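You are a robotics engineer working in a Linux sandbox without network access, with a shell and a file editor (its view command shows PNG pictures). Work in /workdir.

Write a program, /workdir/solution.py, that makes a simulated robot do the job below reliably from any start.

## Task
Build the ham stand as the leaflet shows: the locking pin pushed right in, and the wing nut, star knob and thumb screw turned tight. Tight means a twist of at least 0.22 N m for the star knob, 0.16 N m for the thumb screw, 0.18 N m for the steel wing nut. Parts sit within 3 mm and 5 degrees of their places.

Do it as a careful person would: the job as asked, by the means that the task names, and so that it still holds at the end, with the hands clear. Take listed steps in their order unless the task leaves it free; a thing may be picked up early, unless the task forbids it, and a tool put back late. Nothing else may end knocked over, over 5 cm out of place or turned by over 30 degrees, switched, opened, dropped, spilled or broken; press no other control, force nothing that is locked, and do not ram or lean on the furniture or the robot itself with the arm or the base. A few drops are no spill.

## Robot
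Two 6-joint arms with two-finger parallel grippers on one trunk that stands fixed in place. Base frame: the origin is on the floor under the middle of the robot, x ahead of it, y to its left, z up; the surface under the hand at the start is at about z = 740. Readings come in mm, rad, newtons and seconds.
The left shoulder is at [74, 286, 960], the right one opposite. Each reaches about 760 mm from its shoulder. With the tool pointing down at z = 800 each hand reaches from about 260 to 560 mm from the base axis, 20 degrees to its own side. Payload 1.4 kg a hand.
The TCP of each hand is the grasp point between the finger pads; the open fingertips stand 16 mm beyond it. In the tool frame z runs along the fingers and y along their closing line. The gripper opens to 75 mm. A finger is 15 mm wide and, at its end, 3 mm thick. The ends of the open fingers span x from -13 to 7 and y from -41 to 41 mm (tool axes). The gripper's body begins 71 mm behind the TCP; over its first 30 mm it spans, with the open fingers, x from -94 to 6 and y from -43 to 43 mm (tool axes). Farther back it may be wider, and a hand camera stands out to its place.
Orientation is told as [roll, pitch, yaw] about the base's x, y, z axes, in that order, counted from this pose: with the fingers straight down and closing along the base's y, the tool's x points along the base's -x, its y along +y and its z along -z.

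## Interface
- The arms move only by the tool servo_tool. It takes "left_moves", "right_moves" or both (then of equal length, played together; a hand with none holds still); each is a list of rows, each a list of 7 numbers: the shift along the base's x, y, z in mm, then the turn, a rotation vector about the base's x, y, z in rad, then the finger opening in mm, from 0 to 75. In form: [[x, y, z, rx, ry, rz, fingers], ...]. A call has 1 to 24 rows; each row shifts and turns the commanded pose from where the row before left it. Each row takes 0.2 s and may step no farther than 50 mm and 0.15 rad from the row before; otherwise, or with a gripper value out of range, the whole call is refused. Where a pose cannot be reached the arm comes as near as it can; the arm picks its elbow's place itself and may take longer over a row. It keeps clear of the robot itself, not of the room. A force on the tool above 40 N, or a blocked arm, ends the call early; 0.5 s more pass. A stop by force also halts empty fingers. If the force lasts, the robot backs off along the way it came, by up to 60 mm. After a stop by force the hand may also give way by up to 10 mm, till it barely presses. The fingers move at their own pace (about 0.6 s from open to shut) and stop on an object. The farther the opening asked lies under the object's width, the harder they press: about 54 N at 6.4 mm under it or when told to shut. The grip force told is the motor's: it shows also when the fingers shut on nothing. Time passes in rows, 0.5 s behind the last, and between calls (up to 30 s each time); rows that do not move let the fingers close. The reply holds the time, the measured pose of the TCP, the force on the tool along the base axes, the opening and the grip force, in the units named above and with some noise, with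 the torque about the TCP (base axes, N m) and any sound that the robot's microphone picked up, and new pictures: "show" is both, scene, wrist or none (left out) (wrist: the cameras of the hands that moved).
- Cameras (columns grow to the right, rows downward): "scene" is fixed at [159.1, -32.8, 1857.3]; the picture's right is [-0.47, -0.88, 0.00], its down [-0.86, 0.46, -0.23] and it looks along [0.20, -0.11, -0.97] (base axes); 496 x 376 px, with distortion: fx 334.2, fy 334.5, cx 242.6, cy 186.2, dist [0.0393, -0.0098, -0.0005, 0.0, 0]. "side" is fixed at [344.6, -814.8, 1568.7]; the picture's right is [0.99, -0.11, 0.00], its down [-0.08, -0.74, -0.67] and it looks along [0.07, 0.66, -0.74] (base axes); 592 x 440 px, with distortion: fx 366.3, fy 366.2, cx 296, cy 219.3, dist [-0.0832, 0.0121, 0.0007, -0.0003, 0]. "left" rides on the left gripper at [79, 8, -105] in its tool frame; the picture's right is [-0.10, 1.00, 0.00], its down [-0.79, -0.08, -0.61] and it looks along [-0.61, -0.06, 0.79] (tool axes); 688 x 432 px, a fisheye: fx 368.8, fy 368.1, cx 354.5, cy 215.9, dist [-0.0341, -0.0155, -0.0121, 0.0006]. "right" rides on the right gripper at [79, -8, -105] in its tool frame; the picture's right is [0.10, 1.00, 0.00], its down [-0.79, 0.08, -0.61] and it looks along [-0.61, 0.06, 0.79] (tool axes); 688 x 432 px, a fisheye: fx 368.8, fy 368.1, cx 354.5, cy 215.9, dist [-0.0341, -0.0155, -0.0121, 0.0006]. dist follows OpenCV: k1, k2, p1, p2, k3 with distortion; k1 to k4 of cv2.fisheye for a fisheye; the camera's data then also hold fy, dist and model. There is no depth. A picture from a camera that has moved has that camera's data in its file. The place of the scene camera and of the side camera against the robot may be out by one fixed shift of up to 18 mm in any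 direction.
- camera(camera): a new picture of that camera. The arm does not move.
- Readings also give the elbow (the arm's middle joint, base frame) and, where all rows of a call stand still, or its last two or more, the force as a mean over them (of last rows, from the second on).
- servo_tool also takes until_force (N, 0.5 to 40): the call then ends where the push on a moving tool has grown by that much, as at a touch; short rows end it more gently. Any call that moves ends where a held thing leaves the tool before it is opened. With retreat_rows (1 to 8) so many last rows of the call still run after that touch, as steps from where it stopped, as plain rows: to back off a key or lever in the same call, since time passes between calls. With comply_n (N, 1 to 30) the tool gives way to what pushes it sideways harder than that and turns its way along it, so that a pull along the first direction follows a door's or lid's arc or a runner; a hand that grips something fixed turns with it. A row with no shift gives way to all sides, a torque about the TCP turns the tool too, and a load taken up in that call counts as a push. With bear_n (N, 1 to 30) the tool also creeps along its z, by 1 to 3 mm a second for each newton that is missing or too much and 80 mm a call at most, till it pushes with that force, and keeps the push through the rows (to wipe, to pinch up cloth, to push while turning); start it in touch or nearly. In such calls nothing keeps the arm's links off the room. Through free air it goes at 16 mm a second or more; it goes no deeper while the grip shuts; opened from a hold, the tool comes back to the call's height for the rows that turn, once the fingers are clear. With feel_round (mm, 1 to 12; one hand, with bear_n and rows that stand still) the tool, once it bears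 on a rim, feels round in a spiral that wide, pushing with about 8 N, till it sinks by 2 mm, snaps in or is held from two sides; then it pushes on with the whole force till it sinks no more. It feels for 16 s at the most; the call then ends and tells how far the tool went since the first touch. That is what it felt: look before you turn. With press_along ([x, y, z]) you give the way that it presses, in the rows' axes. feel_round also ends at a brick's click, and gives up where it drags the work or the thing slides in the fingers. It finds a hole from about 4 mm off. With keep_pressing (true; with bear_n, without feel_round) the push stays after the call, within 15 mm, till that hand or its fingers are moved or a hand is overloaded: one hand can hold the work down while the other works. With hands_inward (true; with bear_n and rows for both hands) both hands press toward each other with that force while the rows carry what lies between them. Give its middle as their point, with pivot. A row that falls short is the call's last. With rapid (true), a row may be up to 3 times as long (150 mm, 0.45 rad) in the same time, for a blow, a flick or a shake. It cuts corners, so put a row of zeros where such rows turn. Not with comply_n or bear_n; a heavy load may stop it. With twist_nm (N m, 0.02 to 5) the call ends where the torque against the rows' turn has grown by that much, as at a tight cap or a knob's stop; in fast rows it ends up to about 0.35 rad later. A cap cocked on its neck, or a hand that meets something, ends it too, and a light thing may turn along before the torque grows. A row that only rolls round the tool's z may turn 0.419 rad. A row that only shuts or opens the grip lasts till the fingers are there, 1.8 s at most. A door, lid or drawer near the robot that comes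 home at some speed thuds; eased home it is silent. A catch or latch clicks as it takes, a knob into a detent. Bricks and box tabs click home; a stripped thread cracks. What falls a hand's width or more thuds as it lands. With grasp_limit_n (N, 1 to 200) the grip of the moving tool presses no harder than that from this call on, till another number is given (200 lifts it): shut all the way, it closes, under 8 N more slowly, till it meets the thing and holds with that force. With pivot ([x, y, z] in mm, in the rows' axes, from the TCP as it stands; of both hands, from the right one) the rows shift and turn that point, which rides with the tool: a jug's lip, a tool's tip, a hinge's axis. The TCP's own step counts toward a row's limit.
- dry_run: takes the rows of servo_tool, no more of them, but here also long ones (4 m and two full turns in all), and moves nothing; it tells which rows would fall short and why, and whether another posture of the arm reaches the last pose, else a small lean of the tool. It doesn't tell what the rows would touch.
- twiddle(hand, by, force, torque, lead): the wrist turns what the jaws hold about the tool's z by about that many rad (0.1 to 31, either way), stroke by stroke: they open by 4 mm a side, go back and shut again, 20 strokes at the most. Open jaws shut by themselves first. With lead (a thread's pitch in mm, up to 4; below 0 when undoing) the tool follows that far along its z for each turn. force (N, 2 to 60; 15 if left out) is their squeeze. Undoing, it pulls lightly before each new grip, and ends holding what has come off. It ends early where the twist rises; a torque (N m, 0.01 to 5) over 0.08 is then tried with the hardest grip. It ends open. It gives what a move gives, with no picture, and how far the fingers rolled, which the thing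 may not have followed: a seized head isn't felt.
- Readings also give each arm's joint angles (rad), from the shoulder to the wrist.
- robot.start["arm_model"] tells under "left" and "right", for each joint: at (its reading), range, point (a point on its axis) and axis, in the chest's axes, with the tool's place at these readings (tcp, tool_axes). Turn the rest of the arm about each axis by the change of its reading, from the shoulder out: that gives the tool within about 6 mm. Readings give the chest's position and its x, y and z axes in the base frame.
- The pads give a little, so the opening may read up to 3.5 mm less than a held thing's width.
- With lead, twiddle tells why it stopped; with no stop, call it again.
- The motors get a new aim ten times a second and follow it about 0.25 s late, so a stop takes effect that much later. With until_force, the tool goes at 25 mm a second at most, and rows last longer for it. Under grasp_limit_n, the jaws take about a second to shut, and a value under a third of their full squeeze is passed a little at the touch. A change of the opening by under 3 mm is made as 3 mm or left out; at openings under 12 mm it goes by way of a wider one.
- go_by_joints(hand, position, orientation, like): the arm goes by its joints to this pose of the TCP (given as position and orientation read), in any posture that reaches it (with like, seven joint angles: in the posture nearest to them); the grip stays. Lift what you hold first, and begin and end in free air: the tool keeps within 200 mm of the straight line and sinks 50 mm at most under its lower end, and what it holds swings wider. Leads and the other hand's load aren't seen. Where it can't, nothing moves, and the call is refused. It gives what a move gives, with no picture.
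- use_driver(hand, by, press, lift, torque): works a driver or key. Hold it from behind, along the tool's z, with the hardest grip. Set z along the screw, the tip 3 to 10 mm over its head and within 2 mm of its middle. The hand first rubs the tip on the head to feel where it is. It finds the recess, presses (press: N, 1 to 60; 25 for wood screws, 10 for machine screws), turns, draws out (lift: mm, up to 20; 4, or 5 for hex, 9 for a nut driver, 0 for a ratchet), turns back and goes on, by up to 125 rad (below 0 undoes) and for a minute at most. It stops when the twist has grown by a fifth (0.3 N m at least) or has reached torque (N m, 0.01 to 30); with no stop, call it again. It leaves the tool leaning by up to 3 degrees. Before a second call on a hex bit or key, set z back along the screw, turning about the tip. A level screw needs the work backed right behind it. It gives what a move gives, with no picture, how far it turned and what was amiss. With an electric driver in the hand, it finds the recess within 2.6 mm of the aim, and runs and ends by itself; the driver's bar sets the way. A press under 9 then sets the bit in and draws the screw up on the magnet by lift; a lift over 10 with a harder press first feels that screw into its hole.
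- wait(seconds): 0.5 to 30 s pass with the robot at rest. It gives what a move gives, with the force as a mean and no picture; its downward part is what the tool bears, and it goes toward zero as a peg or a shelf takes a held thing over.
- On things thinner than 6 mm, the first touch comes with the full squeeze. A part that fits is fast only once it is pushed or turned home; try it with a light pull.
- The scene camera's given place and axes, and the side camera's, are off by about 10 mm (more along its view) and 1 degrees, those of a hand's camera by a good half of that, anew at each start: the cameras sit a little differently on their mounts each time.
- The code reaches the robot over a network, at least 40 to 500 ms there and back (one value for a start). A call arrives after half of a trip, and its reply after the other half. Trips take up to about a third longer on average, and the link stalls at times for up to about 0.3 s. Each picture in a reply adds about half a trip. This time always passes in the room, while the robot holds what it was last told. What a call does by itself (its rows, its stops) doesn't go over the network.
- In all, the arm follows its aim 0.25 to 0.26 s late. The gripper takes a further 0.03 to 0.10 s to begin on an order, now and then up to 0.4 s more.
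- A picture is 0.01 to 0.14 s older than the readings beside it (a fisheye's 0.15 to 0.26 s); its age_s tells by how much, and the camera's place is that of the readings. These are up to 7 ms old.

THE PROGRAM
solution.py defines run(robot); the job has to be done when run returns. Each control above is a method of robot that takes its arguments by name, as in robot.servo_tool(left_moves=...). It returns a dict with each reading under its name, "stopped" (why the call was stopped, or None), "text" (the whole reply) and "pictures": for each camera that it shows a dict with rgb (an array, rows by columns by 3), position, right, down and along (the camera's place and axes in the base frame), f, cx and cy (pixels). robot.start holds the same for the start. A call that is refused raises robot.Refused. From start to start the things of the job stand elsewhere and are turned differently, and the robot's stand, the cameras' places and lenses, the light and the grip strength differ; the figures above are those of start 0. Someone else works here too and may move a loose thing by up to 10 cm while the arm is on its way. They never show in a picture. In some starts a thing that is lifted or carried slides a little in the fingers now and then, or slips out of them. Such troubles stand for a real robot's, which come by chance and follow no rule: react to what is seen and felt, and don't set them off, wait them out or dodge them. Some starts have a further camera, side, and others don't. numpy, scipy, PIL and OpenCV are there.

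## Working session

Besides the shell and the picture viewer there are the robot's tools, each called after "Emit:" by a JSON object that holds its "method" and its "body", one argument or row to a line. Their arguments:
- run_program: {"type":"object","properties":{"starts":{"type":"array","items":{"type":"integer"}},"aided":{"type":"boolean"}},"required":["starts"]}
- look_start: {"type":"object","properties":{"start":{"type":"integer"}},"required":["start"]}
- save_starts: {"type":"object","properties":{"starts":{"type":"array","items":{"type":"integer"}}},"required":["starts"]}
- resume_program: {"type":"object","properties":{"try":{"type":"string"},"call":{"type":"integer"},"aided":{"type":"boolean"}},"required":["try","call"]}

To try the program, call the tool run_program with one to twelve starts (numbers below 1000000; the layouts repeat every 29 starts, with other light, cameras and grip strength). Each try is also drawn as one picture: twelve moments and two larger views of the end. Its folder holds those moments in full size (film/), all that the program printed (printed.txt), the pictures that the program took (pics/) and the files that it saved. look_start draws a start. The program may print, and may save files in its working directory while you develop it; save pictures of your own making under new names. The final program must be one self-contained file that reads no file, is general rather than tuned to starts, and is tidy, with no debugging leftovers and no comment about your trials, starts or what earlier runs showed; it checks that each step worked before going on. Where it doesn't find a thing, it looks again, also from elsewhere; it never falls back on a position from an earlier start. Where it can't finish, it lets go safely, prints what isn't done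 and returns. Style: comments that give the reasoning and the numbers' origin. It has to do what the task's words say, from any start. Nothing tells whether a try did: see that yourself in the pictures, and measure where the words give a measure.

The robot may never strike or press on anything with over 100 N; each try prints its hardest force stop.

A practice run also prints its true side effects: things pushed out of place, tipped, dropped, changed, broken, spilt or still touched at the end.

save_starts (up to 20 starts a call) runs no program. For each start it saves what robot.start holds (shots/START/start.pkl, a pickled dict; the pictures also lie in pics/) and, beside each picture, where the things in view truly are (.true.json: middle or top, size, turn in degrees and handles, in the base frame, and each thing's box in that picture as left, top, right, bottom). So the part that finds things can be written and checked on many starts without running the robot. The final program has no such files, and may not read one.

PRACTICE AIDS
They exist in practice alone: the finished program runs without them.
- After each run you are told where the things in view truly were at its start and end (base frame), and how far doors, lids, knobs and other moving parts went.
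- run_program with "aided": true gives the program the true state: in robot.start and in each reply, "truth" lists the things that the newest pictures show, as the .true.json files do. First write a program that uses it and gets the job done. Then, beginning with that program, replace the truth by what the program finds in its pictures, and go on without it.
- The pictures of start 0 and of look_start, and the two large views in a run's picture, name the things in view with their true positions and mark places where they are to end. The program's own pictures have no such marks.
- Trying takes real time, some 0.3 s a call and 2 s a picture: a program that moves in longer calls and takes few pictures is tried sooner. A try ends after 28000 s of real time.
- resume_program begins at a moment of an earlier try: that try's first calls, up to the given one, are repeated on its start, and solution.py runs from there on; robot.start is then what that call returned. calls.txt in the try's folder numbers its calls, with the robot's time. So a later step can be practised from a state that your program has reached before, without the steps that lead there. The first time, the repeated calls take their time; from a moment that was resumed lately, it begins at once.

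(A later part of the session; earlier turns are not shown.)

```bash
cd /workdir; cat src/f_bench.py src/h_plans.py
```

```text
# ------------------------------------------------------------------ the bench

# Balls along an arm: shares of the five points that forward() gives, and radii.
LINK_SHARES = np.array([[1 - s, s, 0, 0, 0] for s in (0, 0.25, 0.5, 0.75)]
                       + [[0, 1 - s, s, 0, 0] for s in np.linspace(0, 1, 6)] + [[0, 0, 0, 1, 0], [0, 0, 0, 0, 1]])
LINK_RADII = np.array([45, 38, 38, 38, 45, 45, 45, 42, 40, 40, 42, 44])


class Bench:
    """Both arms and the things on the table: seeing them, and moving among them."""

    def __init__(self, robot):
        self.belief, self.things = Belief(), {}
        self.table = Frame(self.belief, None, np.eye(4), np.zeros(6))
        # Until the table is surveyed the hands stay above its tallest part and near the robot.
        self.floor, self.top = TABLE + 190, Solid(box((150, 900), (-700, 520), (0, 2000)))
        self.left, self.right = self.arms = [Arm(robot, self.belief, name) for name in ("left", "right")]
        self.rng = np.random.default_rng(0)
        for arm in self.arms:
            self.find_mount(arm, View(robot.start["pictures"][arm.name]))

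    def other(self, arm):
        return self.right if arm is self.left else self.left

    def add(self, kind):
        if kind not in self.things:
            self.things[kind] = Thing(self.table, kind)
        return self.things[kind]

    def others(self, *kinds):
        """The things whose places are known, but for some."""
        return [thing for thing in self.things.values() if not thing.lost and thing.kind not in kinds]

    # -- seeing

    def find_mount(self, arm, view):
        """The fingers in the picture tell how the camera sits on the hand."""
        seen = inv(arm.camera.local)
        slopes = -adjoint(arm.camera.local) @ arm.camera.slopes_in(arm)
        prior = self.belief.predict(slopes) + np.diag([0.3, 0.1, 0.3, 0.002, 0.002, 0.002]) ** 2
        fit = Fit(view, fingers(round(arm.opening, 1)), seen, prior, [(PALM, seen, 2)])
        if fit.support > 0.5:
            self.belief.learn(slopes, prior, fit.twist, fit.covariance)
        return fit

    def screens(self, arm, things):
        """What may hide some things from a hand's camera."""
        back = inv(arm.camera.pose)
        out = [(model, back @ hand.pose, margin) for hand, margin in ((arm, 0.8), (self.other(arm), 4))
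               for model in (fingers(round(2 * hand.opening) / 2), PALM)]
        return out + [(other.model, back @ other.pose, -0.3) for other in self.others() if other not in things]

    def fit(self, arm, view, thing, screens=None, turn=np.eye(4)):
        """Fits a thing together with what sits on it at a known place."""
        riders = [other for other in self.things.values() if other.parent is thing and other.doubt < 1.5]
        model = Group([(thing.model, np.eye(4))] + [(rider.model, rider.local) for rider in riders])
        seen = inv(arm.camera.pose) @ thing.pose @ turn
        slopes = adjoint(inv(turn)) @ thing.slopes_in(arm.camera)
        # No fit is better than the model and the lens: some 0.1 mm, and of the distance
        # 0.2 %, or as much as 0.3 mm are of the thing's size.
        middle = apply(seen, thing.model.middle)
        sight = seen[:3, :3].T @ middle
        floor = np.diag([0.1] * 3 + [0.1 / thing.model.radius] * 3) ** 2
        floor[:3, :3] += max(0.002, 0.3 / thing.model.radius) ** 2 * np.outer(sight, sight)
        carry = adjoint(pose(thing.model.middle))
        prior = self.belief.predict(slopes) + carry @ floor @ carry.T
        fit = Fit(view, model, seen, prior, screens or self.screens(arm, [thing, *riders]))
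        fit.slopes, fit.prior = slopes, prior
        return fit

    def observe(self, arm, view, thing, least=None, screens=None, wary=False):
        """Corrects the belief by a thing's edges in a new picture; tells whether they were there.

        If wary, a middling fit is tried again as though the thing had been nudged and the arm were farther off.
        """
        fit = self.fit(arm, view, thing, screens)
        if wary and fit.count > 8 and (fit.support < 0.6 or fit.surprise > 15):
            before = self.belief.covariance.copy()
            arm.shake(1, 1.5)
            thing.nudge()
            wide = self.fit(arm, view, thing, screens)
            if wide.evidence > fit.evidence + 2 + 0.02 * fit.count:
                fit = wide
            else:
                self.belief.covariance = before
        # A steel part shows a third of its edges or more, a wooden one half; a wrong pose finds about half as many.
        least = least or (0.36 if thing.kind.colour == "wood" else 0.26)
        found = fit.count > 8 and fit.support > least and fit.surprise < 40
        thing.unseen = 0 if found else thing.unseen + (fit.count > 30)  # pictures in a row that should have shown it
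        if found:
            self.belief.learn(fit.slopes, fit.prior, fit.twist, fit.covariance)
        return found

    def scan(self, arm, view, wanted):
        """Observes the stand as far as it is built, which steadies the view, and then the wanted things."""
        parents, found = [thing.parent for thing in self.things.values()], {}
        stand = [thing for thing in self.things.values() if thing.kind is BOARD or thing in parents]
        for thing in sorted({*stand, *wanted}, key=lambda thing: (thing not in stand, -thing.model.radius)):
            found[thing] = self.observe(arm, view, thing, wary=thing in wanted)
        return all(found[thing] for thing in wanted)

    # -- keeping clear

    def clearance(self, arm, joints, opening, ignore=(), load=None, others=None):
        """The least gap in mm between the arm and anything else, for a stack of joint angles.

        load is (kind, pose in the tool) of a thing in the hand; others are the other arm's angles, if not its present ones.
        """
        tools, points = forward(arm.side, joints)
        balls = hand_balls(round(opening))
        if load:
            balls = np.vstack([balls, np.pad(apply(load[1], load[0].skin), ((0, 0), (0, 1)))])
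        links = LINK_SHARES @ points
        centres = np.concatenate([apply(tools, balls[:, :3]), links[:, 4:]], axis=1)
        radii = np.r_[balls[:, 3], LINK_RADII[4:] + 8]
        x, y, z = np.moveaxis(centres, -1, 0)
        # The controller keeps the hand off the robot's stand, going by the motors' angles. Dry runs
        # show what it avoids: the slab under the shoulders, the arms' feet and the pole.
        palm = apply(forward(arm.side, joints - arm.errors[:6])[0] - tools, [(0, 0, -90)])
        u, v, w = np.moveaxis(centres + palm, -1, 0)
        wall = self.top.planes[self.top.planes[:, 1].argmax()]
        gaps = np.min([z - self.floor, -(centres @ wall[:3] + wall[3]),  # the table, and the wall on its left
                       np.maximum(u - 169, w - 862), np.maximum(np.hypot(u - 60, abs(v) - 300) - 68, w - 1000),
                       np.maximum(u - 40, abs(v) - 90)], axis=0)
        obstacles = [(thing.model, thing.pose) for thing in self.things.values() if thing not in ignore and thing is not arm.held]
        other = self.other(arm)
        if other not in ignore:
            tool, points = forward(other.side, other.joints if others is None else others)
            obstacles.append((hand_body(round(other.opening) if others is None else 60), tool))
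            spans = cdist(centres.reshape(-1, 3), LINK_SHARES @ points) - LINK_RADII - 10
            gaps = np.minimum(gaps, spans.min(axis=1).reshape(gaps.shape))
        low, high = centres.min(axis=(0, 1)) - 70, centres.max(axis=(0, 1)) + 70
        exact = np.full(len(tools), np.inf)
        for model, where in obstacles:
            middle = apply(where, model.middle)
            if (middle > low - model.radius).all() and (middle < high + model.radius).all():
                near = (x - middle[0]) ** 2 + (y - middle[1]) ** 2 + (z - middle[2]) ** 2 < (model.radius + 30 + radii) ** 2
                if near.any():
                    gap = model.gap(apply(inv(where), centres[near]))
                    gaps[near] = np.minimum(gaps[near], gap)
                    # An edge can slip between the balls, so close calls are checked against the fingers' faces.
                    for k in np.unique(np.nonzero(near)[0][gap < 7]):
                        if (gaps[k] > radii).all():
                            edges = apply(inv(tools[k]) @ where, model.points)
                            edges = edges[(abs(edges - (-30, 0, -18)) < (45, opening / 2 + 30, 42)).all(axis=1)]
                            exact[k] = fingers(round(opening)).distance(edges).min(initial=exact[k])
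        # The hand must also miss its own arm, up to the middle of the forearm.
        some = np.flatnonzero(radii[:len(balls)] > 18).tolist() + list(range(0, len(balls), 12))
        own = np.linalg.norm(centres[:, some, None] - links[:, None, :8], axis=-1) - radii[some, None] - LINK_RADII[:8]
        return np.min([(gaps - radii).min(axis=1), exact - 1, own.min(axis=(1, 2)) + 10], axis=0)

    def back_off(self, arm):
        """Takes a hand 40 mm away from what it touches: back along its fingers if that is free and in reach, else aslant or up."""
        side, _, back = -arm.pose[:3, :3].T
        ways = [back] + [back * np.cos(a) + side * np.sin(a) for a in np.array([30, -30, 60, -60, 90, -90]) * DEG] + [back + Z, Z]
        best = -np.inf, []
        for way in ways:
            path = arm.line(shifted(arm.pose, 40 * unit(way)), 5)
            if len(path):
                gaps = self.clearance(arm, path, arm.opening, load=arm.load)
                best = max(best, (gaps.clip(max=2).sum() + 2 * min(gaps[-1], 12) + len(path), path), key=lambda entry: entry[0])
                if len(path) > 7 and gaps[-1] > 8 and gaps.min() > min(gaps[0], 0) - 1:
                    break
        arm.friction.blur(5)
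        arm.follow(best[1], free=False)

    def route(self, arm, goal, opening, room):
        """Corners of a path in joint space that keeps 20 mm off, as far as its ends allow."""
        start, load = arm.joints, arm.load
        ends = self.clearance(arm, np.array([start, goal]), opening, load=load)
        if ends[1] < room:
            raise Trouble(f"the {arm.name} arm has no room where it is to go")
        lever = np.array([450, 450, 400, 250, 180, 100])

        def length(a, b):
            return np.linalg.norm((a - b) * lever, axis=-1)

        def free(a, b):
            joints = np.linspace(a, b, int(length(a, b) / 15) + 2)[1:]
            wanted = np.minimum(margin, np.minimum(ends[0] + margin / 130 * length(joints, start),
                                                   ends[1] + margin / 130 * length(joints, goal)) - 1.5)
            return all((self.clearance(arm, joints[k::3], opening, load=load) >= wanted[k::3]).all()
                       for k in range(min(3, len(joints))))

        trees, margin = [[[start]], [[goal]]], 20  # each node is the path from its root
        path = [start, goal] if free(start, goal) else None
        for attempt in range(400):
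            if path:
                break
            margin = np.interp(attempt, (60, 250), (20, 6))
            if attempt % 2:  # ways out of a narrow end lead mostly upward
                tree = trees[attempt // 2 % 2]
                tool = forward(arm.side, tree[self.rng.integers(len(tree))][-1])[0]
                aim = arm.solve(shifted(tool, self.rng.normal(50 * Z, 30)) @ pose(turn=self.rng.normal(0, 0.12, 3)))[0]
            else:            # and so do ways round: shoulder back, elbow open
                aim = start + self.rng.uniform(-0.1, 1.1) * (goal - start)
                aim += min(0.3 + attempt / 40, 2) * self.rng.normal([0, -0.25, -0.05, 0, 0, 0], 0.25)
                aim[1:4] -= 0 if attempt % 4 else (0.05, 0.15, -0.1)
            again, room = arm.solve(forward(arm.side, aim)[0])
            if room < 0.04 or abs(again - aim).max() > 1e-6:
                continue
            joined = []
            for tree in trees:
                for branch in sorted(tree, key=lambda nodes: length(nodes[-1], aim))[:2]:
                    if free(branch[-1], aim):
                        tree.append(branch + [aim])
                        joined.append(tree[-1])
                        break
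            if len(joined) == 2:
                path = joined[0] + joined[1][-2::-1]
        if not path:
            raise Trouble(f"the {arm.name} arm finds no free way")
        for k in range(len(path) - 2, 0, -1):
            if free(path[k - 1], path[k + 1]):
                del path[k]
        return path

    def travel(self, arm, goal, opening=None, room=-2):
        """Goes by a free way to link angles, if these leave it so many mm of room."""
        def loose():  # nothing touches the fingers or stands between them
            openings = np.linspace(arm.opening, arm.opening if opening is None else opening, 4).round()
            return min(self.clearance(arm, arm.joints[None], width, load=arm.load)[0] for width in set(openings)) > 0

        for _ in range(3):
            if not loose():
                note('back off', self.clearance(arm, arm.joints[None], arm.opening, load=arm.load))
                self.back_off(arm)
            corners = self.route(arm, goal, max(arm.opening, opening or 0), room)
            path = []
            for a, b in zip(corners, corners[1:]):
                # Short first and last steps keep the arm from swinging wide.
                count = int(abs(b - a).max() / 0.08) + 3
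                shares = np.linspace(0, 1, count + 1)[1:]
                path += list(a + (b - a) * (0.15 * shares + 0.85 * shares ** 2 * (3 - 2 * shares))[:, None])
            stopped = arm.follow(path, opening if loose() else None)
            arrived = not stopped and abs(arm.joints - goal).max() < 0.06
            if not arrived or (abs(arm.friction.offset).max() > 0.025 and not arm.held):
                arm.recover()
            if arrived:
                if opening not in (None, arm.order):
                    arm.clasp(opening)
                return
        raise Trouble(f"the {arm.name} arm is stopped on its way")


# ------------------------------------------------------------------ choosing grasps

BACK = pose((0, 0, -40))  # the open hand comes and goes along its fingers, from this far
LIFT = 45 * Z             # enough to draw the ring and the screw out of the holder


class Grasp:
    """The tool's pose in a part's frame, the width that it holds and how far it opens to take it."""

    def __init__(self, tool, width, depth, play, skew=0.0, cost=0.0):
        self.tool, self.width, self.depth, self.skew, self.cost = tool, width, depth, skew, cost
        self.opening = min(round(width + play + 45 * skew), OPEN)

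    def holds(self, opening):
        """Whether shut fingers stand this far apart on the part. Their pads give a little."""
        return max(self.width - 5, 0.4) < opening < self.width + 2.5 + 30 * self.skew


@functools.lru_cache(maxsize=None)
def grasps(kind, skew=0.0):
    """All ways to hold a part. Skewed ones only serve to fetch a part that lies badly."""
    out = []
    for middle, axis, width in kind.pinches:
        across = unit(np.cross(axis, np.cross(X if abs(axis[2]) > 0.7 else Z, axis)))
        turns = [rot(skew * rot(axis * angle * DEG) @ across) for angle in range(0, 360, 45)]
        # The pads grip near their tips: the part lies 5 to 12 mm beyond the TCP.
        depths = [(5, 16, 0), (9, 16, 0.15), (12, 16 if width > 10 else 8, 0.6)]
        for turn, (depth, play, cost), sign, angle in itertools.product(
                turns if skew else turns[:1], depths, (1, -1), np.arange(0, 360, 7.5)):
            along = rot(axis * angle * DEG) @ across
            axes = turn @ np.column_stack([np.cross(sign * axis, along), sign * axis, along])
            grasp = Grasp(pose(middle - depth * axes[:, 2], axes), width, depth, play, skew,
                          cost + norm(middle - kind.model.middle) / 50 + 4 * skew)
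            wide = hand_balls(grasp.opening)
            balls = np.vstack([wide, wide + (0, 0, -20, 0), wide if skew else hand_balls(round(width + 4))])
            if (kind.model.gap(apply(grasp.tool, balls[:, :3])) - balls[:, 3]).min() > 0:
                out.append(grasp)
    return out


@functools.lru_cache(maxsize=None)
def pokes():
    """All ways to set the shut fingertips on the end of the pin's head. The straighter, the stiffer the arm."""
    out = []
    for axes in Rotation.random(3000, 0).as_matrix():
        tool = pose((0, -25.7, 0) - axes @ (2, 0, 16), axes)
        points = apply(tool, hand_balls(0)[:, :3])
        beyond = points[(abs(points[:, [0, 2]]) < 11).all(axis=1), 1].max() + 25.7
        if axes[2, 2] < 0 and beyond < 6:
            out.append(Grasp(shifted(tool, -beyond * Y), 0, 16, 0, cost=2 * (1 - axes[1, 2])))
    return out


class Planner:
    """Weighs grasps by how well the arms reach them and how free the hand stays."""

    def __init__(self, bench):
        self.bench, self.rng, self.tried = bench, bench.rng, []

    def wear(self, thing, arm, holds):
        """A grasp that has been tried before, and its neighbours, cost more, so that a new attempt differs."""
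        tools, costs = np.array([grasp.tool for grasp in holds]), np.zeros(len(holds))
        for old in (grasp.tool for what, hand, grasp in self.tried if (what, hand) == (thing, arm)):
            costs += np.exp(-(((tools - old)[:, :3] * (2, 2, 2, 0.07)) ** 2).sum(axis=(1, 2)))
        return costs + [grasp.cost for grasp in holds]

    def costs(self, arm, thing, tools, openings, shift):
        """The cost of holding a thing at each tool pose, of moving it by shift and of coming or leaving empty.

        openings has two columns: the fingers open, and shut on the thing.
        """
        joints, room = arm.solve(np.array([tools, tools @ BACK, shifted(tools, shift)]))
        room = room.min(axis=0)
        gaps, ignore = np.where(room > 0.04, np.inf, 0), (thing, self.bench.other(arm))
        for stage, shut in ((0, 0), (1, 0), (2, 1), (0, 1)):
            for opening in np.unique(openings[:, shut]):
                index = np.flatnonzero((openings[:, shut] == opening) & (gaps > 0.9))
                if len(index):
                    gaps[index] = np.minimum(gaps[index], self.bench.clearance(arm, joints[stage, index], opening, ignore))
        return np.where(gaps > 0.9, 0.1 / room.clip(0.04) + 1.5 / gaps.clip(0.9), np.inf)

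    def table(self, arm, thing, holds, poses, shift, allowed=True):
        """Costs for each pose of the thing (rows) and each of some grasps (columns)."""
        tools, openings = np.array([grasp.tool for grasp in holds]), np.array([(grasp.opening, grasp.width) for grasp in holds])
        out = np.full((len(poses), len(holds)), np.inf)
        rows, columns = np.nonzero(np.broadcast_to(allowed, out.shape))
        for first in range(0, len(rows), 3000):
            i, j = rows[first:first + 3000], columns[first:first + 3000]
            out[i, j] = self.costs(arm, thing, np.array(poses)[i] @ tools[j], openings[j], shift)
        return out

    def spots(self, thing, ways=None):
        """Free places on the near half of the table, in random order, for all safe ways of lying or for these."""
        bench, kind, ways = self.bench, thing.kind, ways or thing.kind.stands
        for _ in range(20000):
            rest = ways[self.rng.integers(len(ways))]
            place = self.rng.uniform((200, -480, 0), (500, 450, 0))
            where = yawed(self.rng.uniform(0, 2 * np.pi), place) @ shifted(rest, -apply(rest, kind.model.middle) * (1, 1, 0))
            skin = apply(where, kind.skin)
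            if bench.top.distance(skin).max() < -40 and all(
                    other.model.distance(apply(inv(other.pose), skin)).min() > 25
                    for other in bench.things.values() if other is not thing):
                yield where

    def pickings(self, thing):
        """Grasps with the least skew that gets hold of a thing where it lies, and each able arm's costs of them."""
        for skew in np.array([0, 12, 24, 36]) * DEG:
            holds = grasps(thing.kind, skew) if skew else grasps(thing.kind)
            costs = {arm: self.table(arm, thing, holds, [thing.pose], LIFT)[0] for arm in self.bench.arms}
            costs = {arm: row + self.wear(thing, arm, holds) for arm, row in costs.items() if row.min() < np.inf}
            if costs:
                break
        return holds, costs

    def draw(self, costs):
        """A random index, the likelier the cheaper."""
        return np.argmin(costs - self.rng.gumbel(size=len(costs)) * 0.7)

    def meeting(self, thing, giver, given, taken):
        """The cost and the thing's pose of a hand-over between two grasps."""
        bench, taker = self.bench, self.bench.other(giver)
        for one, two in ((given, taken), (taken, given)):
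            balls = hand_balls(one.opening)
            balls = np.vstack([balls, balls + (0, 0, -20, 0)])
            if (hand_body(two.opening).gap(apply(inv(two.tool) @ one.tool, balls[:, :3])) - balls[:, 3]).min() < 6:
                return np.inf, None
        poses = np.tile(np.eye(4), (400, 1, 1))
        poses[:, :3, :3] = Rotation.random(400, self.rng).as_matrix()
        poses[:, :3, 3] = self.rng.uniform((300, -120, 860), (500, 120, 1050), (400, 3))
        ends = [(giver, given), (taker, taken)]
        room = np.min([arm.solve(poses @ grasp.tool @ back)[1] for arm, grasp in ends for back in (np.eye(4), BACK)], axis=0)
        for k in np.argsort(-room)[:4]:
            if room[k] > 0.15:
                joints = {arm: arm.solve(poses[k] @ grasp.tool @ np.array([np.eye(4), BACK]))[0] for arm, grasp in ends}
                if all(bench.clearance(arm, joints[arm], grasp.opening, (thing, bench.other(arm)), (thing.kind, inv(grasp.tool))).min() > 25
                       and bench.clearance(arm, joints[arm], grasp.opening, (thing,), others=joints[bench.other(arm)][0]).min() > 3
                       for arm, grasp in ends):
                    return 0.2 / room[k], poses[k]
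        return np.inf, None

    def choose(self, thing, ends):
        """The next leg toward a goal, where ends holds each arm's cost of each grasp there.

        Gives the hand and the grasp to take the thing with, the pose to bring it to
        if that grasp does not do for the goal, and the other hand's grasp if it takes over there.
        """
        arms, holds, (firsts, starts) = self.bench.arms, grasps(thing.kind), self.pickings(thing)
        ends = {arm: ends[arm] + self.wear(thing, arm, holds) for arm in arms}
        least, legs, skew = min(costs.min() for costs in ends.values()), [(np.inf,)], firsts[0].skew
        ends = {arm: costs - least for arm, costs in ends.items()}
        askew = all(stand[2, :3] @ thing.pose[2, :3] < 0.99 for stand in thing.kind.stands)
        for arm in () if skew else starts:
            total = starts[arm] + ends[arm] - self.wear(thing, arm, holds)
            legs.append((total.min(), arm, holds[total.argmin()], None, None))
        for count, spot in enumerate(itertools.islice(self.spots(thing), 300 if starts else 0)):
            # A second grip costs 3; the longer the search, the less it asks.
            if min(leg[0] for leg in legs) < 3.5 + count / 25:
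                break
            for arm, costs in starts.items():
                taker = self.bench.other(arm)
                if not skew and ends[taker].min() < np.inf:
                    i, j = self.draw(costs), self.draw(ends[taker])
                    cost, where = self.meeting(thing, arm, holds[i], holds[j])
                    legs.append((3.5 + (costs[i] + cost + ends[taker][j]) / 2, arm, holds[i], where, holds[j]))
                if skew and spot[2, :3] @ thing.pose[2, :3] < 0.99 and not askew:
                    continue  # a skewed grip is too loose to turn the part over
                total = costs + self.table(arm, thing, firsts, [spot], LIFT, costs < np.inf)[0]
                if total.min() < np.inf:
                    rest = min((ends[hand] + self.table(hand, thing, holds, [spot], LIFT, ends[hand] < np.inf)[0]).min()
                               for hand in arms)
                    # If no grip leads on from there, the part is at least brought within good reach.
                    rest = min(rest, 22 + norm(spot[:2, 3] - (330, 0)) / 100)
                    legs.append((3 + (total.min() + rest) / 2, arm, firsts[total.argmin()], spot, None))
        best = min(legs, key=lambda leg: leg[0])
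        if best[0] == np.inf:
            raise Trouble(f"no hand can take the {thing.kind.name}")
        note('leg', thing.kind.name, round(best[0], 1), best[1].name, 'w', best[2].width, 'skew', round(best[2].skew, 2), 'direct' if best[3] is None else 'handover' if best[4] else 'spot')
        return best[1:]
```

```bash
cd /workdir; cat src/g_search.py
```

```text
# ------------------------------------------------------------------ finding things

def ramp(values, low, high):
    return ((values - low) / (high - low)).clip(0, 1)


class Shot:
    """A picture with the state of the arm that took it, kept for searching."""

    def __init__(self, arm, view):
        self.arm, self.view, self.state = arm, view, (arm.motors, arm.slack)
        hand = inv(arm.camera.local)
        self.screens = [(fingers(round(2 * arm.opening) / 2), hand, 1.5), (PALM, hand, 1.5)]
        self.clear = ~(self.cover(*self.screens[0][:2]) | self.cover(*self.screens[1][:2]))
        self.camera = arm.camera.pose

    @contextlib.contextmanager
    def revisit(self):
        """Thinks of the arm as it stood for this picture."""
        arm = self.arm
        now, (arm.motors, arm.slack) = (arm.motors, arm.slack), self.state
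        arm.shake()
        yield
        arm.motors, arm.slack = now
        arm.shake()

    def cover(self, model, seen):
        """The pixels that a model covers, with a rim of 3 px."""
        mask = np.zeros(self.view.rgb.shape[:2], np.uint8)
        for solid in model.solids:
            ends = solid.points[[edge[:2] for edge in solid.edges]]
            points = apply(seen, np.linspace(ends[:, 0], ends[:, 1], 9).reshape(-1, 3))
            points = points[points[:, 2] > 5]
            if len(points):
                cv2.fillConvexPoly(mask, cv2.convexHull(self.view.project(points).astype(np.int32)), 1)
        return cv2.dilate(mask, np.ones((7, 7), np.uint8)) > 0

    def at(self, image, points):
        """Values of an image at a grid of points of the room, and whether each is in view."""
        pixels = self.view.project(apply(inv(self.camera), points))
        return sample(image, pixels), self.view.inside(pixels) & (sample(self.clear.astype(np.uint8), pixels) > 0)

    def colours(self, green):
        """How wooden, steely and dark each pixel is against the table's green.

        Red over green exceeds the table's by 0.15 on steel and 0.45 on wood;
        green over blue by 0.4 on wood; the knob is a third as bright.
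        """
        light, red, yellow = np.moveaxis(self.view.channels - green, 2, 0)
        wood = ramp(red, 0.15, 0.3) * ramp(yellow, 0.05, 0.2)
        dark = ramp(-light, 0.6, 0.95) * (1 - wood)
        return {"wood": wood, "dark": dark, "steel": ramp(red, 0.04, 0.11) * (1 - wood) * (1 - dark)}


def level_grid(low, high, cell, height):
    x, y = np.meshgrid(np.arange(low[0], high[0], cell), np.arange(low[1], high[1], cell), indexing="ij")
    return np.dstack([x, y, np.full(x.shape, height)])


class Finder:
    """Searches the table for things by colour and shape, and confirms them by their edges."""

    # Inward swing, reach, pitch and inward turn of the hand for a round of pictures. Together
    # they show each spot of the table at least twice; 1000 mm up the hand passes over everything.
    ROUND = [(60, 300, 0, -70), (45, 250, 10, -35), (25, 380, 10, 10), (-15, 350, 10, 105),
             (0, 300, 10, -20), (-15, 350, 0, -70)]

    def __init__(self, bench):
        self.bench, self.green = bench, {}

    def station(self, arm, swing, reach, pitch, turn, height=1000):
        yaw = -arm.side * swing * DEG
        place = (60 + reach * np.cos(yaw), 300 * arm.side + reach * np.sin(yaw), height)
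        return arm.solve(tool_pose(place, yaw, pitch * DEG) @ yawed(arm.side * turn * DEG))[0]

    def park(self, arm):
        goal = self.station(arm, -22, 220, 10, 0, 1020)
        if abs(arm.joints - goal).max() > 0.1:
            self.bench.travel(arm, goal)

    def round(self):
        shots = []
        for arm in self.bench.arms:
            self.park(self.bench.other(arm))
            for station in self.ROUND:
                with contextlib.suppress(Trouble):
                    self.bench.travel(arm, self.station(arm, *station), 0, 15)  # shut fingers hide the least
                    shots.append(Shot(arm, arm.look()))
        return shots

    def calibrate(self):
        """Finds the board and learns the arms' errors from it; gives the pictures."""
        bench, shots = self.bench, self.round()
        self.find_table(shots)
        self.find_board(shots)
        for arm in bench.arms[::-1]:
            self.park(bench.other(arm))
            for _ in range(5):
                with contextlib.suppress(Trouble):
                    bench.travel(arm, self.telling_view(arm))
                    view = arm.look()
                    bench.observe(arm, view, bench.things[BOARD])
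                    shots.append(Shot(arm, view))
        for shot in shots:
            with shot.revisit():
                shot.camera = shot.arm.camera.pose
        self.find_table(shots)
        return shots

    def survey(self, shots):
        self.find_leaflet(shots)
        for kind in (HOLDER, ARM, POST, PIN, RING, REST, KNOB, NUT, SCREW):
            self.find(kind, shots)
        self.bench.floor = TABLE - 1  # a fingertip may graze it

    def find_table(self, shots):
        """The table's colour in each camera, and where that colour ends."""
        grid = level_grid((100, -900), (1100, 900), 8, TABLE)
        votes = np.zeros(grid.shape[:2])
        for arm in self.bench.arms:
            seen = [(shot, *shot.at(shot.view.channels, grid)) for shot in shots if shot.arm is arm]
            # Nothing else there has so little red in it as the table.
            middle = (abs(grid[..., :2] - (450, 0)) < (250, 450)).all(axis=-1)
            colours = np.vstack([values[ok & middle] for _, values, ok in seen])
            self.green[arm] = np.median(colours[colours[:, 1] < np.percentile(colours[:, 1], 60)], axis=0)
            for shot, values, ok in seen:
                votes += ok * np.where(abs(values - self.green[arm])[..., 1:].max(axis=-1) < 0.07, 1, -1)
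        # Narrow bits of green elsewhere are worn away; the 16 mm that this takes off the top are given back, less 6.
        patches = cv2.connectedComponents(cv2.erode((votes > 0).astype(np.uint8), np.ones((5, 5), np.uint8)))[1]
        sizes = np.bincount(patches[patches > 0])  # board and leaflet may cut the green in two
        cells = grid[sizes[patches] > 0.1 * sizes.max()]
        middle, size, angle = cv2.minAreaRect(np.float32(cells[:, :2]))
        corners = cv2.boxPoints((middle, (size[0] + 20, size[1] + 20), angle))
        self.bench.top = Solid([(*corner, z) for corner in corners for z in (0, 2000)])

    def find_leaflet(self, shots):
        """It stands on a patch of table that no picture shows, facing the robot; green shows before and beside it."""
        grid, board = level_grid((100, -900), (1100, 900), 8, TABLE), self.bench.things[BOARD]
        free = np.zeros(grid.shape[:2])
        for shot in shots:
            values, ok = shot.at(shot.view.channels, grid)
            free = np.maximum(free, ok & (abs(values - self.green[shot.arm])[..., 1:].max(axis=-1) < 0.07))
        free[BOARD.model.distance(apply(inv(board.pose), grid + 10 * Z)) < 8] = 0.5
        found = []
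        for yaw in np.arange(-135, -45, 2) * DEG:
            x, y, _ = np.moveaxis(apply(yawed(-yaw), level_grid((-320, -320), (321, 321), 8, 0)), -1, 0)
            inside = (abs(x) < 206) & (y > 4) & (y < 190)
            before, beside = (abs(x) < 210) & (abs(y + 12) < 10), (abs(abs(x) - 225) < 12) & (abs(y - 40) < 50)
            scores = cv2.filter2D(free, -1, sum(sign * part / part.sum() for sign, part in ((-2, inside), (1, before), (1, beside))))
            found.append((scores.max(), yawed(yaw, grid.reshape(-1, 3)[scores.argmax()])))
        score, where = max(found, key=lambda entry: entry[0])
        if score > 1:  # of 2
            self.bench.add(LEAFLET).lay(where, 8, 0.03)

    def find_board(self, shots):
        bench = self.bench
        guess = self.candidates(BOARD, self.paint(BOARD, shots))[0][1]
        shots = sorted(shots, key=lambda shot: -self.share(shot, BOARD, guess))
        # Before they are calibrated, the cameras are up to 20 mm and some degrees off.
        ends = [self.weigh(BOARD, guess @ turn, shots, [10, 10, 8, 0.03, 0.03, 0.04]) for turn in BOARD.alike]
        board = bench.add(BOARD)
        bench.table.blur([15, 15, 0, 0, 0, 0.04], guess)
        board.lay(max(ends, key=lambda end: end[0])[1], 0.1, 0.0005)
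        count = 0
        for shot in shots:
            if self.share(shot, BOARD, board.pose) > 0.3:
                with shot.revisit():
                    count += bench.observe(shot.arm, shot.view, board, 0.5, shot.screens)
        if count < 3:
            raise Trouble("the board is not found")

    def telling_view(self, arm):
        """Link angles that show the board and at which the arm's pose is least sure."""
        bench, board = self.bench, self.bench.things[BOARD]
        joints = bench.rng.uniform([-0.4, -0.8, 0.7, -0.6, 0.6, -1.8], [1.1, 1.0, 2.4, 1.4, 2.5, 1.8], (3000, 6))
        tools = forward(arm.side, joints)[0]
        seen = apply(inv(tools @ arm.camera.local), board.middle[None])[:, 0]
        # The middle of the picture's free half lies 16 degrees above its centre.
        good = (unit(seen) @ (0, -0.28, 0.96) > 0.95) & (seen[:, 2] < 480) & (tools[:, 0, 3] < 520)
        joints = joints[good & (arm.solve(tools)[1] > 0.08)][:60]
        joints = joints[bench.clearance(arm, joints, arm.opening) > 20]
        if not len(joints):
            raise Trouble("no view of the board")
        doubts = []
        for angles in joints:
            slopes = arm.features(angles, np.sign(arm.joints - angles))[:, :-6]
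            doubt = slopes @ bench.belief.covariance[arm.slot, arm.slot][:-6, :-6] @ slopes.T
            lever = np.diag([1, 1, 1, 150, 150, 150]) @ jacobian(arm.side, angles)
            doubts.append(np.trace(lever @ doubt @ lever.T))
        return joints[np.argmax(doubts)]

    def viewpoints(self, arm, points, used=(), rise=55 * DEG, ignore=(), others=(None,)):
        """(cost, link angles) of the best place for a camera to see some points from, if there is one.

        It is near, about rise above level, far in angle from the camera places already used,
        and clear of the other arm at each of some link angles.
        """
        bench, rng, count, middle = self.bench, self.bench.rng, 9000, np.mean(points, axis=0)
        high, around = rng.normal(rise, 0.3, count).clip(0.1, 1.5), rng.uniform(0, 2 * np.pi, count)
        ways = np.column_stack([np.cos(high) * np.cos(around), np.cos(high) * np.sin(around), np.sin(high)])
        least = 130 + 1.2 * np.linalg.norm(points - middle, axis=1).max()
        distance = least + rng.exponential(60, count)
        right = unit(np.cross(ways, rng.normal(size=(count, 3))))
        cameras = np.tile(np.eye(4), (count, 1, 1))
        # The part of the picture that the fingers leave free lies 17 degrees above its centre.
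        cameras[:, :3, :3] = np.stack([right, np.cross(right, ways), -ways], axis=-1) @ rot(-17 * DEG * X)
        cameras[:, :3, 3] = middle + ways * distance[:, None]
        joints, reach = arm.solve(cameras @ inv(arm.camera.local))
        costs = (distance - least) / 60 + 2 * abs(high - rise) + 0.05 / reach.clip(0.01) + 0.3 * abs(joints - arm.joints).max(axis=1)
        for place in used:
            costs += 4 * (ways @ unit(place - middle)).clip(0) ** 4
        order = [k for k in np.argsort(costs) if reach[k] > 0.08]
        other = bench.other(arm)
        screens = [(thing.model, thing.pose) for thing in bench.things.values() if thing not in ignore]
        screens.append((hand_body(round(other.opening)), other.pose))
        links, best = LINK_SHARES @ forward(other.side, other.joints)[1], (np.inf, None)
        while order and costs[order[0]] < best[0]:
            free, order = np.array(order[:200]), order[200:]
            for angles in others:
                free = free[bench.clearance(arm, joints[free], 0, others=angles) > 22] if len(free) else free
            for k in free[costs[free] < best[0]]:
                eye = cameras[k, :3, 3]
                hidden = np.any([model.hides(apply(inv(where), eye), apply(inv(where), points)) for model, where in screens], axis=0)
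                behind = (cdist(np.linspace(eye, middle, 12), links) < LINK_RADII).any()
                best = min(best, (costs[k] + 8 * max(hidden.mean(), behind), joints[k]), key=lambda entry: entry[0])
        return best

    def close_looks(self, points, count, ignore=(), rise=50 * DEG, before=()):
        """Pictures of some points from near by, each from another side than those before."""
        bench, shots = self.bench, []
        for _ in range(count + 2):
            used = [shot.camera[:3, 3] for shot in (*before, *shots)]
            options = [(*self.viewpoints(arm, points, used, rise, ignore), arm) for arm in bench.arms if not arm.held]
            _, joints, arm = min(options, key=lambda option: option[0])
            with contextlib.suppress(Trouble):
                if joints is not None:
                    self.park(bench.other(arm))
                    bench.travel(arm, joints, 0)
                    view = arm.look()
                    bench.scan(arm, view, ())
                    shots.append(Shot(arm, view))
            if len(shots) == count:
                break
        return shots

    def locate(self, thing):
        """Makes sure of where a loose thing lies: it looks where the thing was, then round there, then all over the table."""
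        was, wrong = thing.middle, []
        if not thing.lost and self.confirm(thing):
            return
        for near in (True, False, True, False)[int(was[2] < TABLE):]:
            # Till the thing is found the hands keep above its full height.
            for arm in self.bench.arms:
                self.park(arm)
            self.bench.floor = TABLE + min(2 * thing.model.radius, 190)
            shots = self.close_looks(was + box(both(80), both(80), (0,)), 3, (thing,), 65 * DEG) if near else self.round()
            self.bench.floor = TABLE - 1
            for _ in range(2):
                if self.find(thing.kind, shots, was[:2] + [[-220], [220]] if near else None, wrong):
                    if self.confirm(thing):
                        return
                    wrong.append(thing.middle)
        raise Trouble(f"the {thing.kind.name} is not found")

    def confirm(self, thing):
        """Close looks tell whether a thing is about where it is believed to be, and how it lies there."""
        kind = thing.kind
        shots = self.close_looks(apply(thing.pose, kind.skin), 2, (thing,))
        reach = kind.model.radius + 20
        if not shots or not self.find(kind, shots, thing.middle[:2] + [[-reach], [reach]], believed=[thing.pose]):
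            return False
        if kind is POST:  # its cross hole shows only from low down
            foot = kind.skin[kind.skin[:, 2] < 40]
            shots += self.close_looks(apply(thing.pose, foot), 1, (thing,), 20 * DEG)
        evidence, count = np.zeros(len(kind.alike)), 0
        for shot in shots:
            with shot.revisit():
                count += self.bench.observe(shot.arm, shot.view, thing)
                evidence += [self.bench.fit(shot.arm, shot.view, thing, turn=turn).evidence for turn in kind.alike]
        note('confirm', kind.name, count, len(shots), evidence.round(1))
        if evidence.argmax():
            thing.lay(thing.pose @ kind.alike[evidence.argmax()], 2, 2 / kind.model.radius)
        return count >= min(len(shots), 2)

    def share(self, shot, kind, where):
        return shot.at(shot.view.channels, apply(where, kind.skin)[None])[1].mean()

    def best_shots(self, kind, where, shots, count=3):
        middle = apply(where, kind.model.middle)
        return sorted(shots, key=lambda shot: -self.share(shot, kind, where) / norm(shot.camera[:3, 3] - middle))[:count]

    def paint(self, kind, shots):
        """For each picture, where it has a thing's colour, and where that counts: what a known thing explains says nothing."""
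        images = {}
        for shot in shots:
            colours = shot.colours(self.green[shot.arm])
            known = np.zeros(shot.clear.shape, np.float32)
            for other in self.bench.others(kind):
                covered = shot.cover(other.model, inv(shot.camera) @ other.pose)
                known = np.maximum(known, covered * (colours["wood"] if other.kind.colour == "wood" else 1))
            images[shot] = np.dstack([colours[kind.colour], 1 - known]).astype(np.float32)
        return images

    def read(self, shot, image, grid):
        """A painted picture's colour at some points, and how far it counts: not where they are seen against floor or wall."""
        (values, ok), eye = shot.at(image, grid), shot.camera[:3, 3]
        behind = eye + (grid - eye) * (TABLE - eye[2]) / (grid[..., 2:] - eye[2]).clip(max=-1)
        return values[..., 0], values[..., 1] * (ok & (self.bench.top.distance(behind) < 0))

    def candidates(self, kind, images, area=None):
        """Poses at which the thing's colour fills its cross-sections and ends at their rims, best first."""
        bounds = np.percentile(self.bench.top.points[:, :2], (0, 100), axis=0)
        low, high = bounds if area is None else np.clip(area, *bounds)
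        cell = float(np.clip(kind.model.radius / 18, 2.5, 8))
        pad = int((kind.model.radius + 30) / cell)
        yaws = np.linspace(0, 2 * np.pi, int(np.clip(kind.model.radius / 2, 24, 72)), endpoint=False)
        rng, found = np.random.default_rng(0), []
        for rest in kind.rests + kind.perches:
            rest = shifted(rest, -apply(rest, kind.model.middle) * (1, 1, 0))
            levels = []
            for height in np.percentile(apply(rest, kind.skin)[:, 2], [15, 50, 85]) - 1:
                grid, total, weight = level_grid(low, high, cell, height), 0.02, 0.3
                for shot, image in images.items():
                    colour, trust = self.read(shot, image, grid)
                    trust *= 300 ** 2 / ((grid - shot.camera[:3, 3]) ** 2).sum(axis=-1)
                    total, weight = total + trust * colour, weight + trust
                local = level_grid((-pad * cell,) * 2, (pad * cell,) * 2, cell, height)
                inside = kind.model.gap(apply(inv(rest), local)) < 1.5
                away = cv2.distanceTransform((~inside).astype(np.uint8), cv2.DIST_L2, 3) * cell
                rim = (away > cell) & (away < 8 + 2 * cell)
                levels.append((np.pad((total / weight) ** 1.5, 2 * pad, constant_values=0.2).astype(np.float32),
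                               [rng.permutation(local[part])[:70] for part in (inside, rim)]))
            # Only spots with much of the colour about them are worth all the turns.
            size = 2 * int(0.4 * kind.model.radius / cell) + 3
            dense = cv2.blur(sum(level for level, _ in levels), (size, size))[2 * pad:-2 * pad, 2 * pad:-2 * pad]
            dense -= 0.7 * cv2.blur(dense, (3 * size, 3 * size))
            i, j = np.unravel_index(np.argsort(-dense, axis=None)[:2500], dense.shape)
            scores = np.zeros((len(yaws), len(i)))
            for score, yaw in zip(scores, yaws):
                for level, parts in levels:
                    for sign, points in zip((1, -1), parts):
                        steps = np.round(apply(yawed(yaw), points)[:, :2] / cell).astype(int) + 2 * pad
                        cells = (i * level.shape[1] + j)[:, None] + steps @ (level.shape[1], 1)
                        score += sign * level.ravel()[cells].mean(axis=1) / len(levels)
            for _ in range(5):
                k, n = np.unravel_index(scores.argmax(), scores.shape)
                found.append((scores[k, n], yawed(yaws[k], grid[i[n], j[n]] * (1, 1, 0)) @ rest))
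                near = np.hypot(i - i[n], j - j[n]) * cell < 0.3 * kind.model.radius + 8
                scores[np.outer(self.twins(kind, rest, yaws, yaws[k]) | kind.small, near)] = -1
        return sorted(found, key=lambda entry: -entry[0])

    def overlaps(self, kind, poses, shot, image, cell, reach):
        """How well the outlines of some poses cover the thing's colour in a picture (0 to 1), for each shift on the table.

        Gives also the share of each pose that the picture shows.
        """
        eye, middle, points = shot.camera[:3, 3], apply(poses[0], kind.model.middle), apply(poses, kind.cloud)
        shown = np.ones(points.shape[:2], bool)
        for other in self.bench.others(kind):
            back = inv(other.pose)
            shown[shown] = ~other.model.hides(apply(back, eye), apply(back, points[shown]))
        # Outline and colour are both cast onto the level through the thing's middle.
        flat = eye + (points - eye) * (middle[2] - eye[2]) / (points[..., 2:] - eye[2]).clip(max=-20)
        cells = ((flat - middle)[..., :2] / cell).round().astype(int).clip(-60, 60)
        half = abs(cells).max() + 6
        size = (half + reach + 0.5) * cell
        colour, trust = self.read(shot, image, level_grid(middle[:2] - size + cell / 2, middle[:2] + size, cell, middle[2]))
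        masks = np.zeros((len(poses), 2 * half + 1, 2 * half + 1), np.float32)
        masks[(np.nonzero(shown)[0], *(cells[shown] + half).T)] = 1
        masks = np.array([cv2.morphologyEx(mask, cv2.MORPH_CLOSE, np.ones((3, 3))) for mask in masks])
        halos = np.array([cv2.dilate(mask, np.ones((13, 13))) for mask in masks])
        common, own, near = (np.tensordot(shapes, sliding_window_view(layer, shapes.shape[1:]), ((1, 2), (2, 3)))
                             for shapes, layer in ((masks, trust * colour), (masks, trust), (halos, trust * colour)))
        return common / (own + near - common + 5), shown.mean(axis=1) * own[:, reach, reach] / (masks.sum(axis=(1, 2)) + 1)

    def silhouettes(self, kind, guess, images):
        """Poses near a guess whose outlines match the pictures, best first."""
        cell, found = kind.model.radius / 14, []
        reach, slip = int(6 + 8 / cell), 2 * round(4 / cell) + 1  # the cameras' places disagree by up to 4 mm
        yaws, shots = np.arange(0, 360, 10) * DEG, self.best_shots(kind, guess, images, 4)
        for rest in kind.rests + kind.perches:
            rest = shifted(rest, -apply(rest, kind.model.middle) * (1, 1, 0))
            poses = np.array([yawed(yaw, apply(guess, kind.model.middle) * (1, 1, 0)) @ rest for yaw in yaws])
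            total, weight = 0, 0.2
            for shot in shots:
                maps, shares = self.overlaps(kind, poses, shot, images[shot], cell, reach)
                maps = 0.9 * maximum_filter(maps, (1, slip, slip)) + 0.1 * maps
                total, weight = total + maps * shares[:, None, None], weight + shares[:, None, None]
            scores = total / weight
            for _ in range(2):
                k, i, j = np.unravel_index(scores.argmax(), scores.shape)
                found.append((scores[k, i, j], shifted(poses[k], cell * np.array([i - reach, j - reach, 0]))))
                scores[self.twins(kind, rest, yaws, yaws[k])] = 0
        least = max(0.3, 0.75 * max(score for score, _ in found))
        return [(score, where) for score, where in found if score > least]

    def twins(self, kind, rest, yaws, yaw):
        """Which turns of a thing on the table are much the same as this one."""
        twins = [yawed(yaw) @ rest @ turn @ inv(rest) for turn in kind.same]
        return np.any([abs(wrap(yaws - heading(twin[:3, 0]))) < 0.7 for twin in twins if twin[2, 2] > 0.9], axis=0)

    def vacant(self, kind, where):
        """Whether a pose leaves the known things their room."""
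        skin = apply(where, kind.skin)
        return all((other.model.gap(apply(inv(other.pose), skin)) < -3).mean() < 0.1 for other in self.bench.others(kind))

    def weigh(self, kind, where, shots, sigma=None):
        """Fits a guess in the three best pictures; gives the evidence and the mean of the fitted poses."""
        middle = apply(where, kind.model.middle)
        size = max(kind.model.radius / 70, 1)
        root = adjoint(inv(where) @ pose(middle)) * (sigma or [3 * size, 3 * size, 1.5, 0.012, 0.012, 0.12 / size])
        fits = []
        for shot in self.best_shots(kind, where, shots):
            back = inv(shot.camera)
            screens = shot.screens + [(other.model, back @ other.pose, -0.3) for other in self.bench.others(kind)]
            fits.append(Fit(shot.view, kind.model, back @ where, root @ root.T, screens))
        weights = np.array([max(fit.evidence, 0) + 1e-3 for fit in fits])
        moved = where @ from_twist(weights @ [fit.twist for fit in fits] / weights.sum())
        turn = rotvec(moved[:3, :3] @ where[:3, :3].T)[2]
        where = shifted(turned(where, middle, turn * Z), (apply(moved, kind.model.middle) - middle) * (1, 1, 0))
        return sum(fit.evidence for fit in fits) / max(sum(fit.count for fit in fits), 10), where

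    def find(self, kind, shots, area=None, wrong=(), believed=()):
        """Looks for a thing in some pictures, except at places known to be wrong, and if it is there believes so."""
        images, tried = self.paint(kind, shots), list(wrong)
        # Colour and edges together score 0.7 or more on a small thing and under 0.4 elsewhere; on a big one over 0.2.
        best, answer, self.log = 0.45 if kind.small else 0.1, None, []
        candidates = self.candidates(kind, images, area)
        for score, guess in [(max(candidates[0][0], 0.05), where) for where in believed] + candidates[:12 if kind.small else 5]:
            place = apply(guess, kind.model.middle)
            if score < 0.05 or any(norm((place - other)[:2]) < 12 for other in tried) or (kind.small and best > 0.65):
                continue
            if kind.small:  # cross-sections tell where it is, but not how it lies
                tried.append(place)
                guesses = self.silhouettes(kind, guess, images)
            else:
                guesses = [(score, guess)] * bool(score > 0.7 * candidates[0][0])
            for (score, guess), turn in itertools.product(guesses, kind.alike):
                evidence, where = self.weigh(kind, guess @ turn, shots)
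                self.log.append((kind, score, evidence, where))
                if evidence + score > best and self.vacant(kind, where):
                    best, answer = evidence + score, where
        if answer is not None:
            self.bench.add(kind).lay(answer, 3, min(4 / kind.model.radius, 0.15))
        return answer is not None
```

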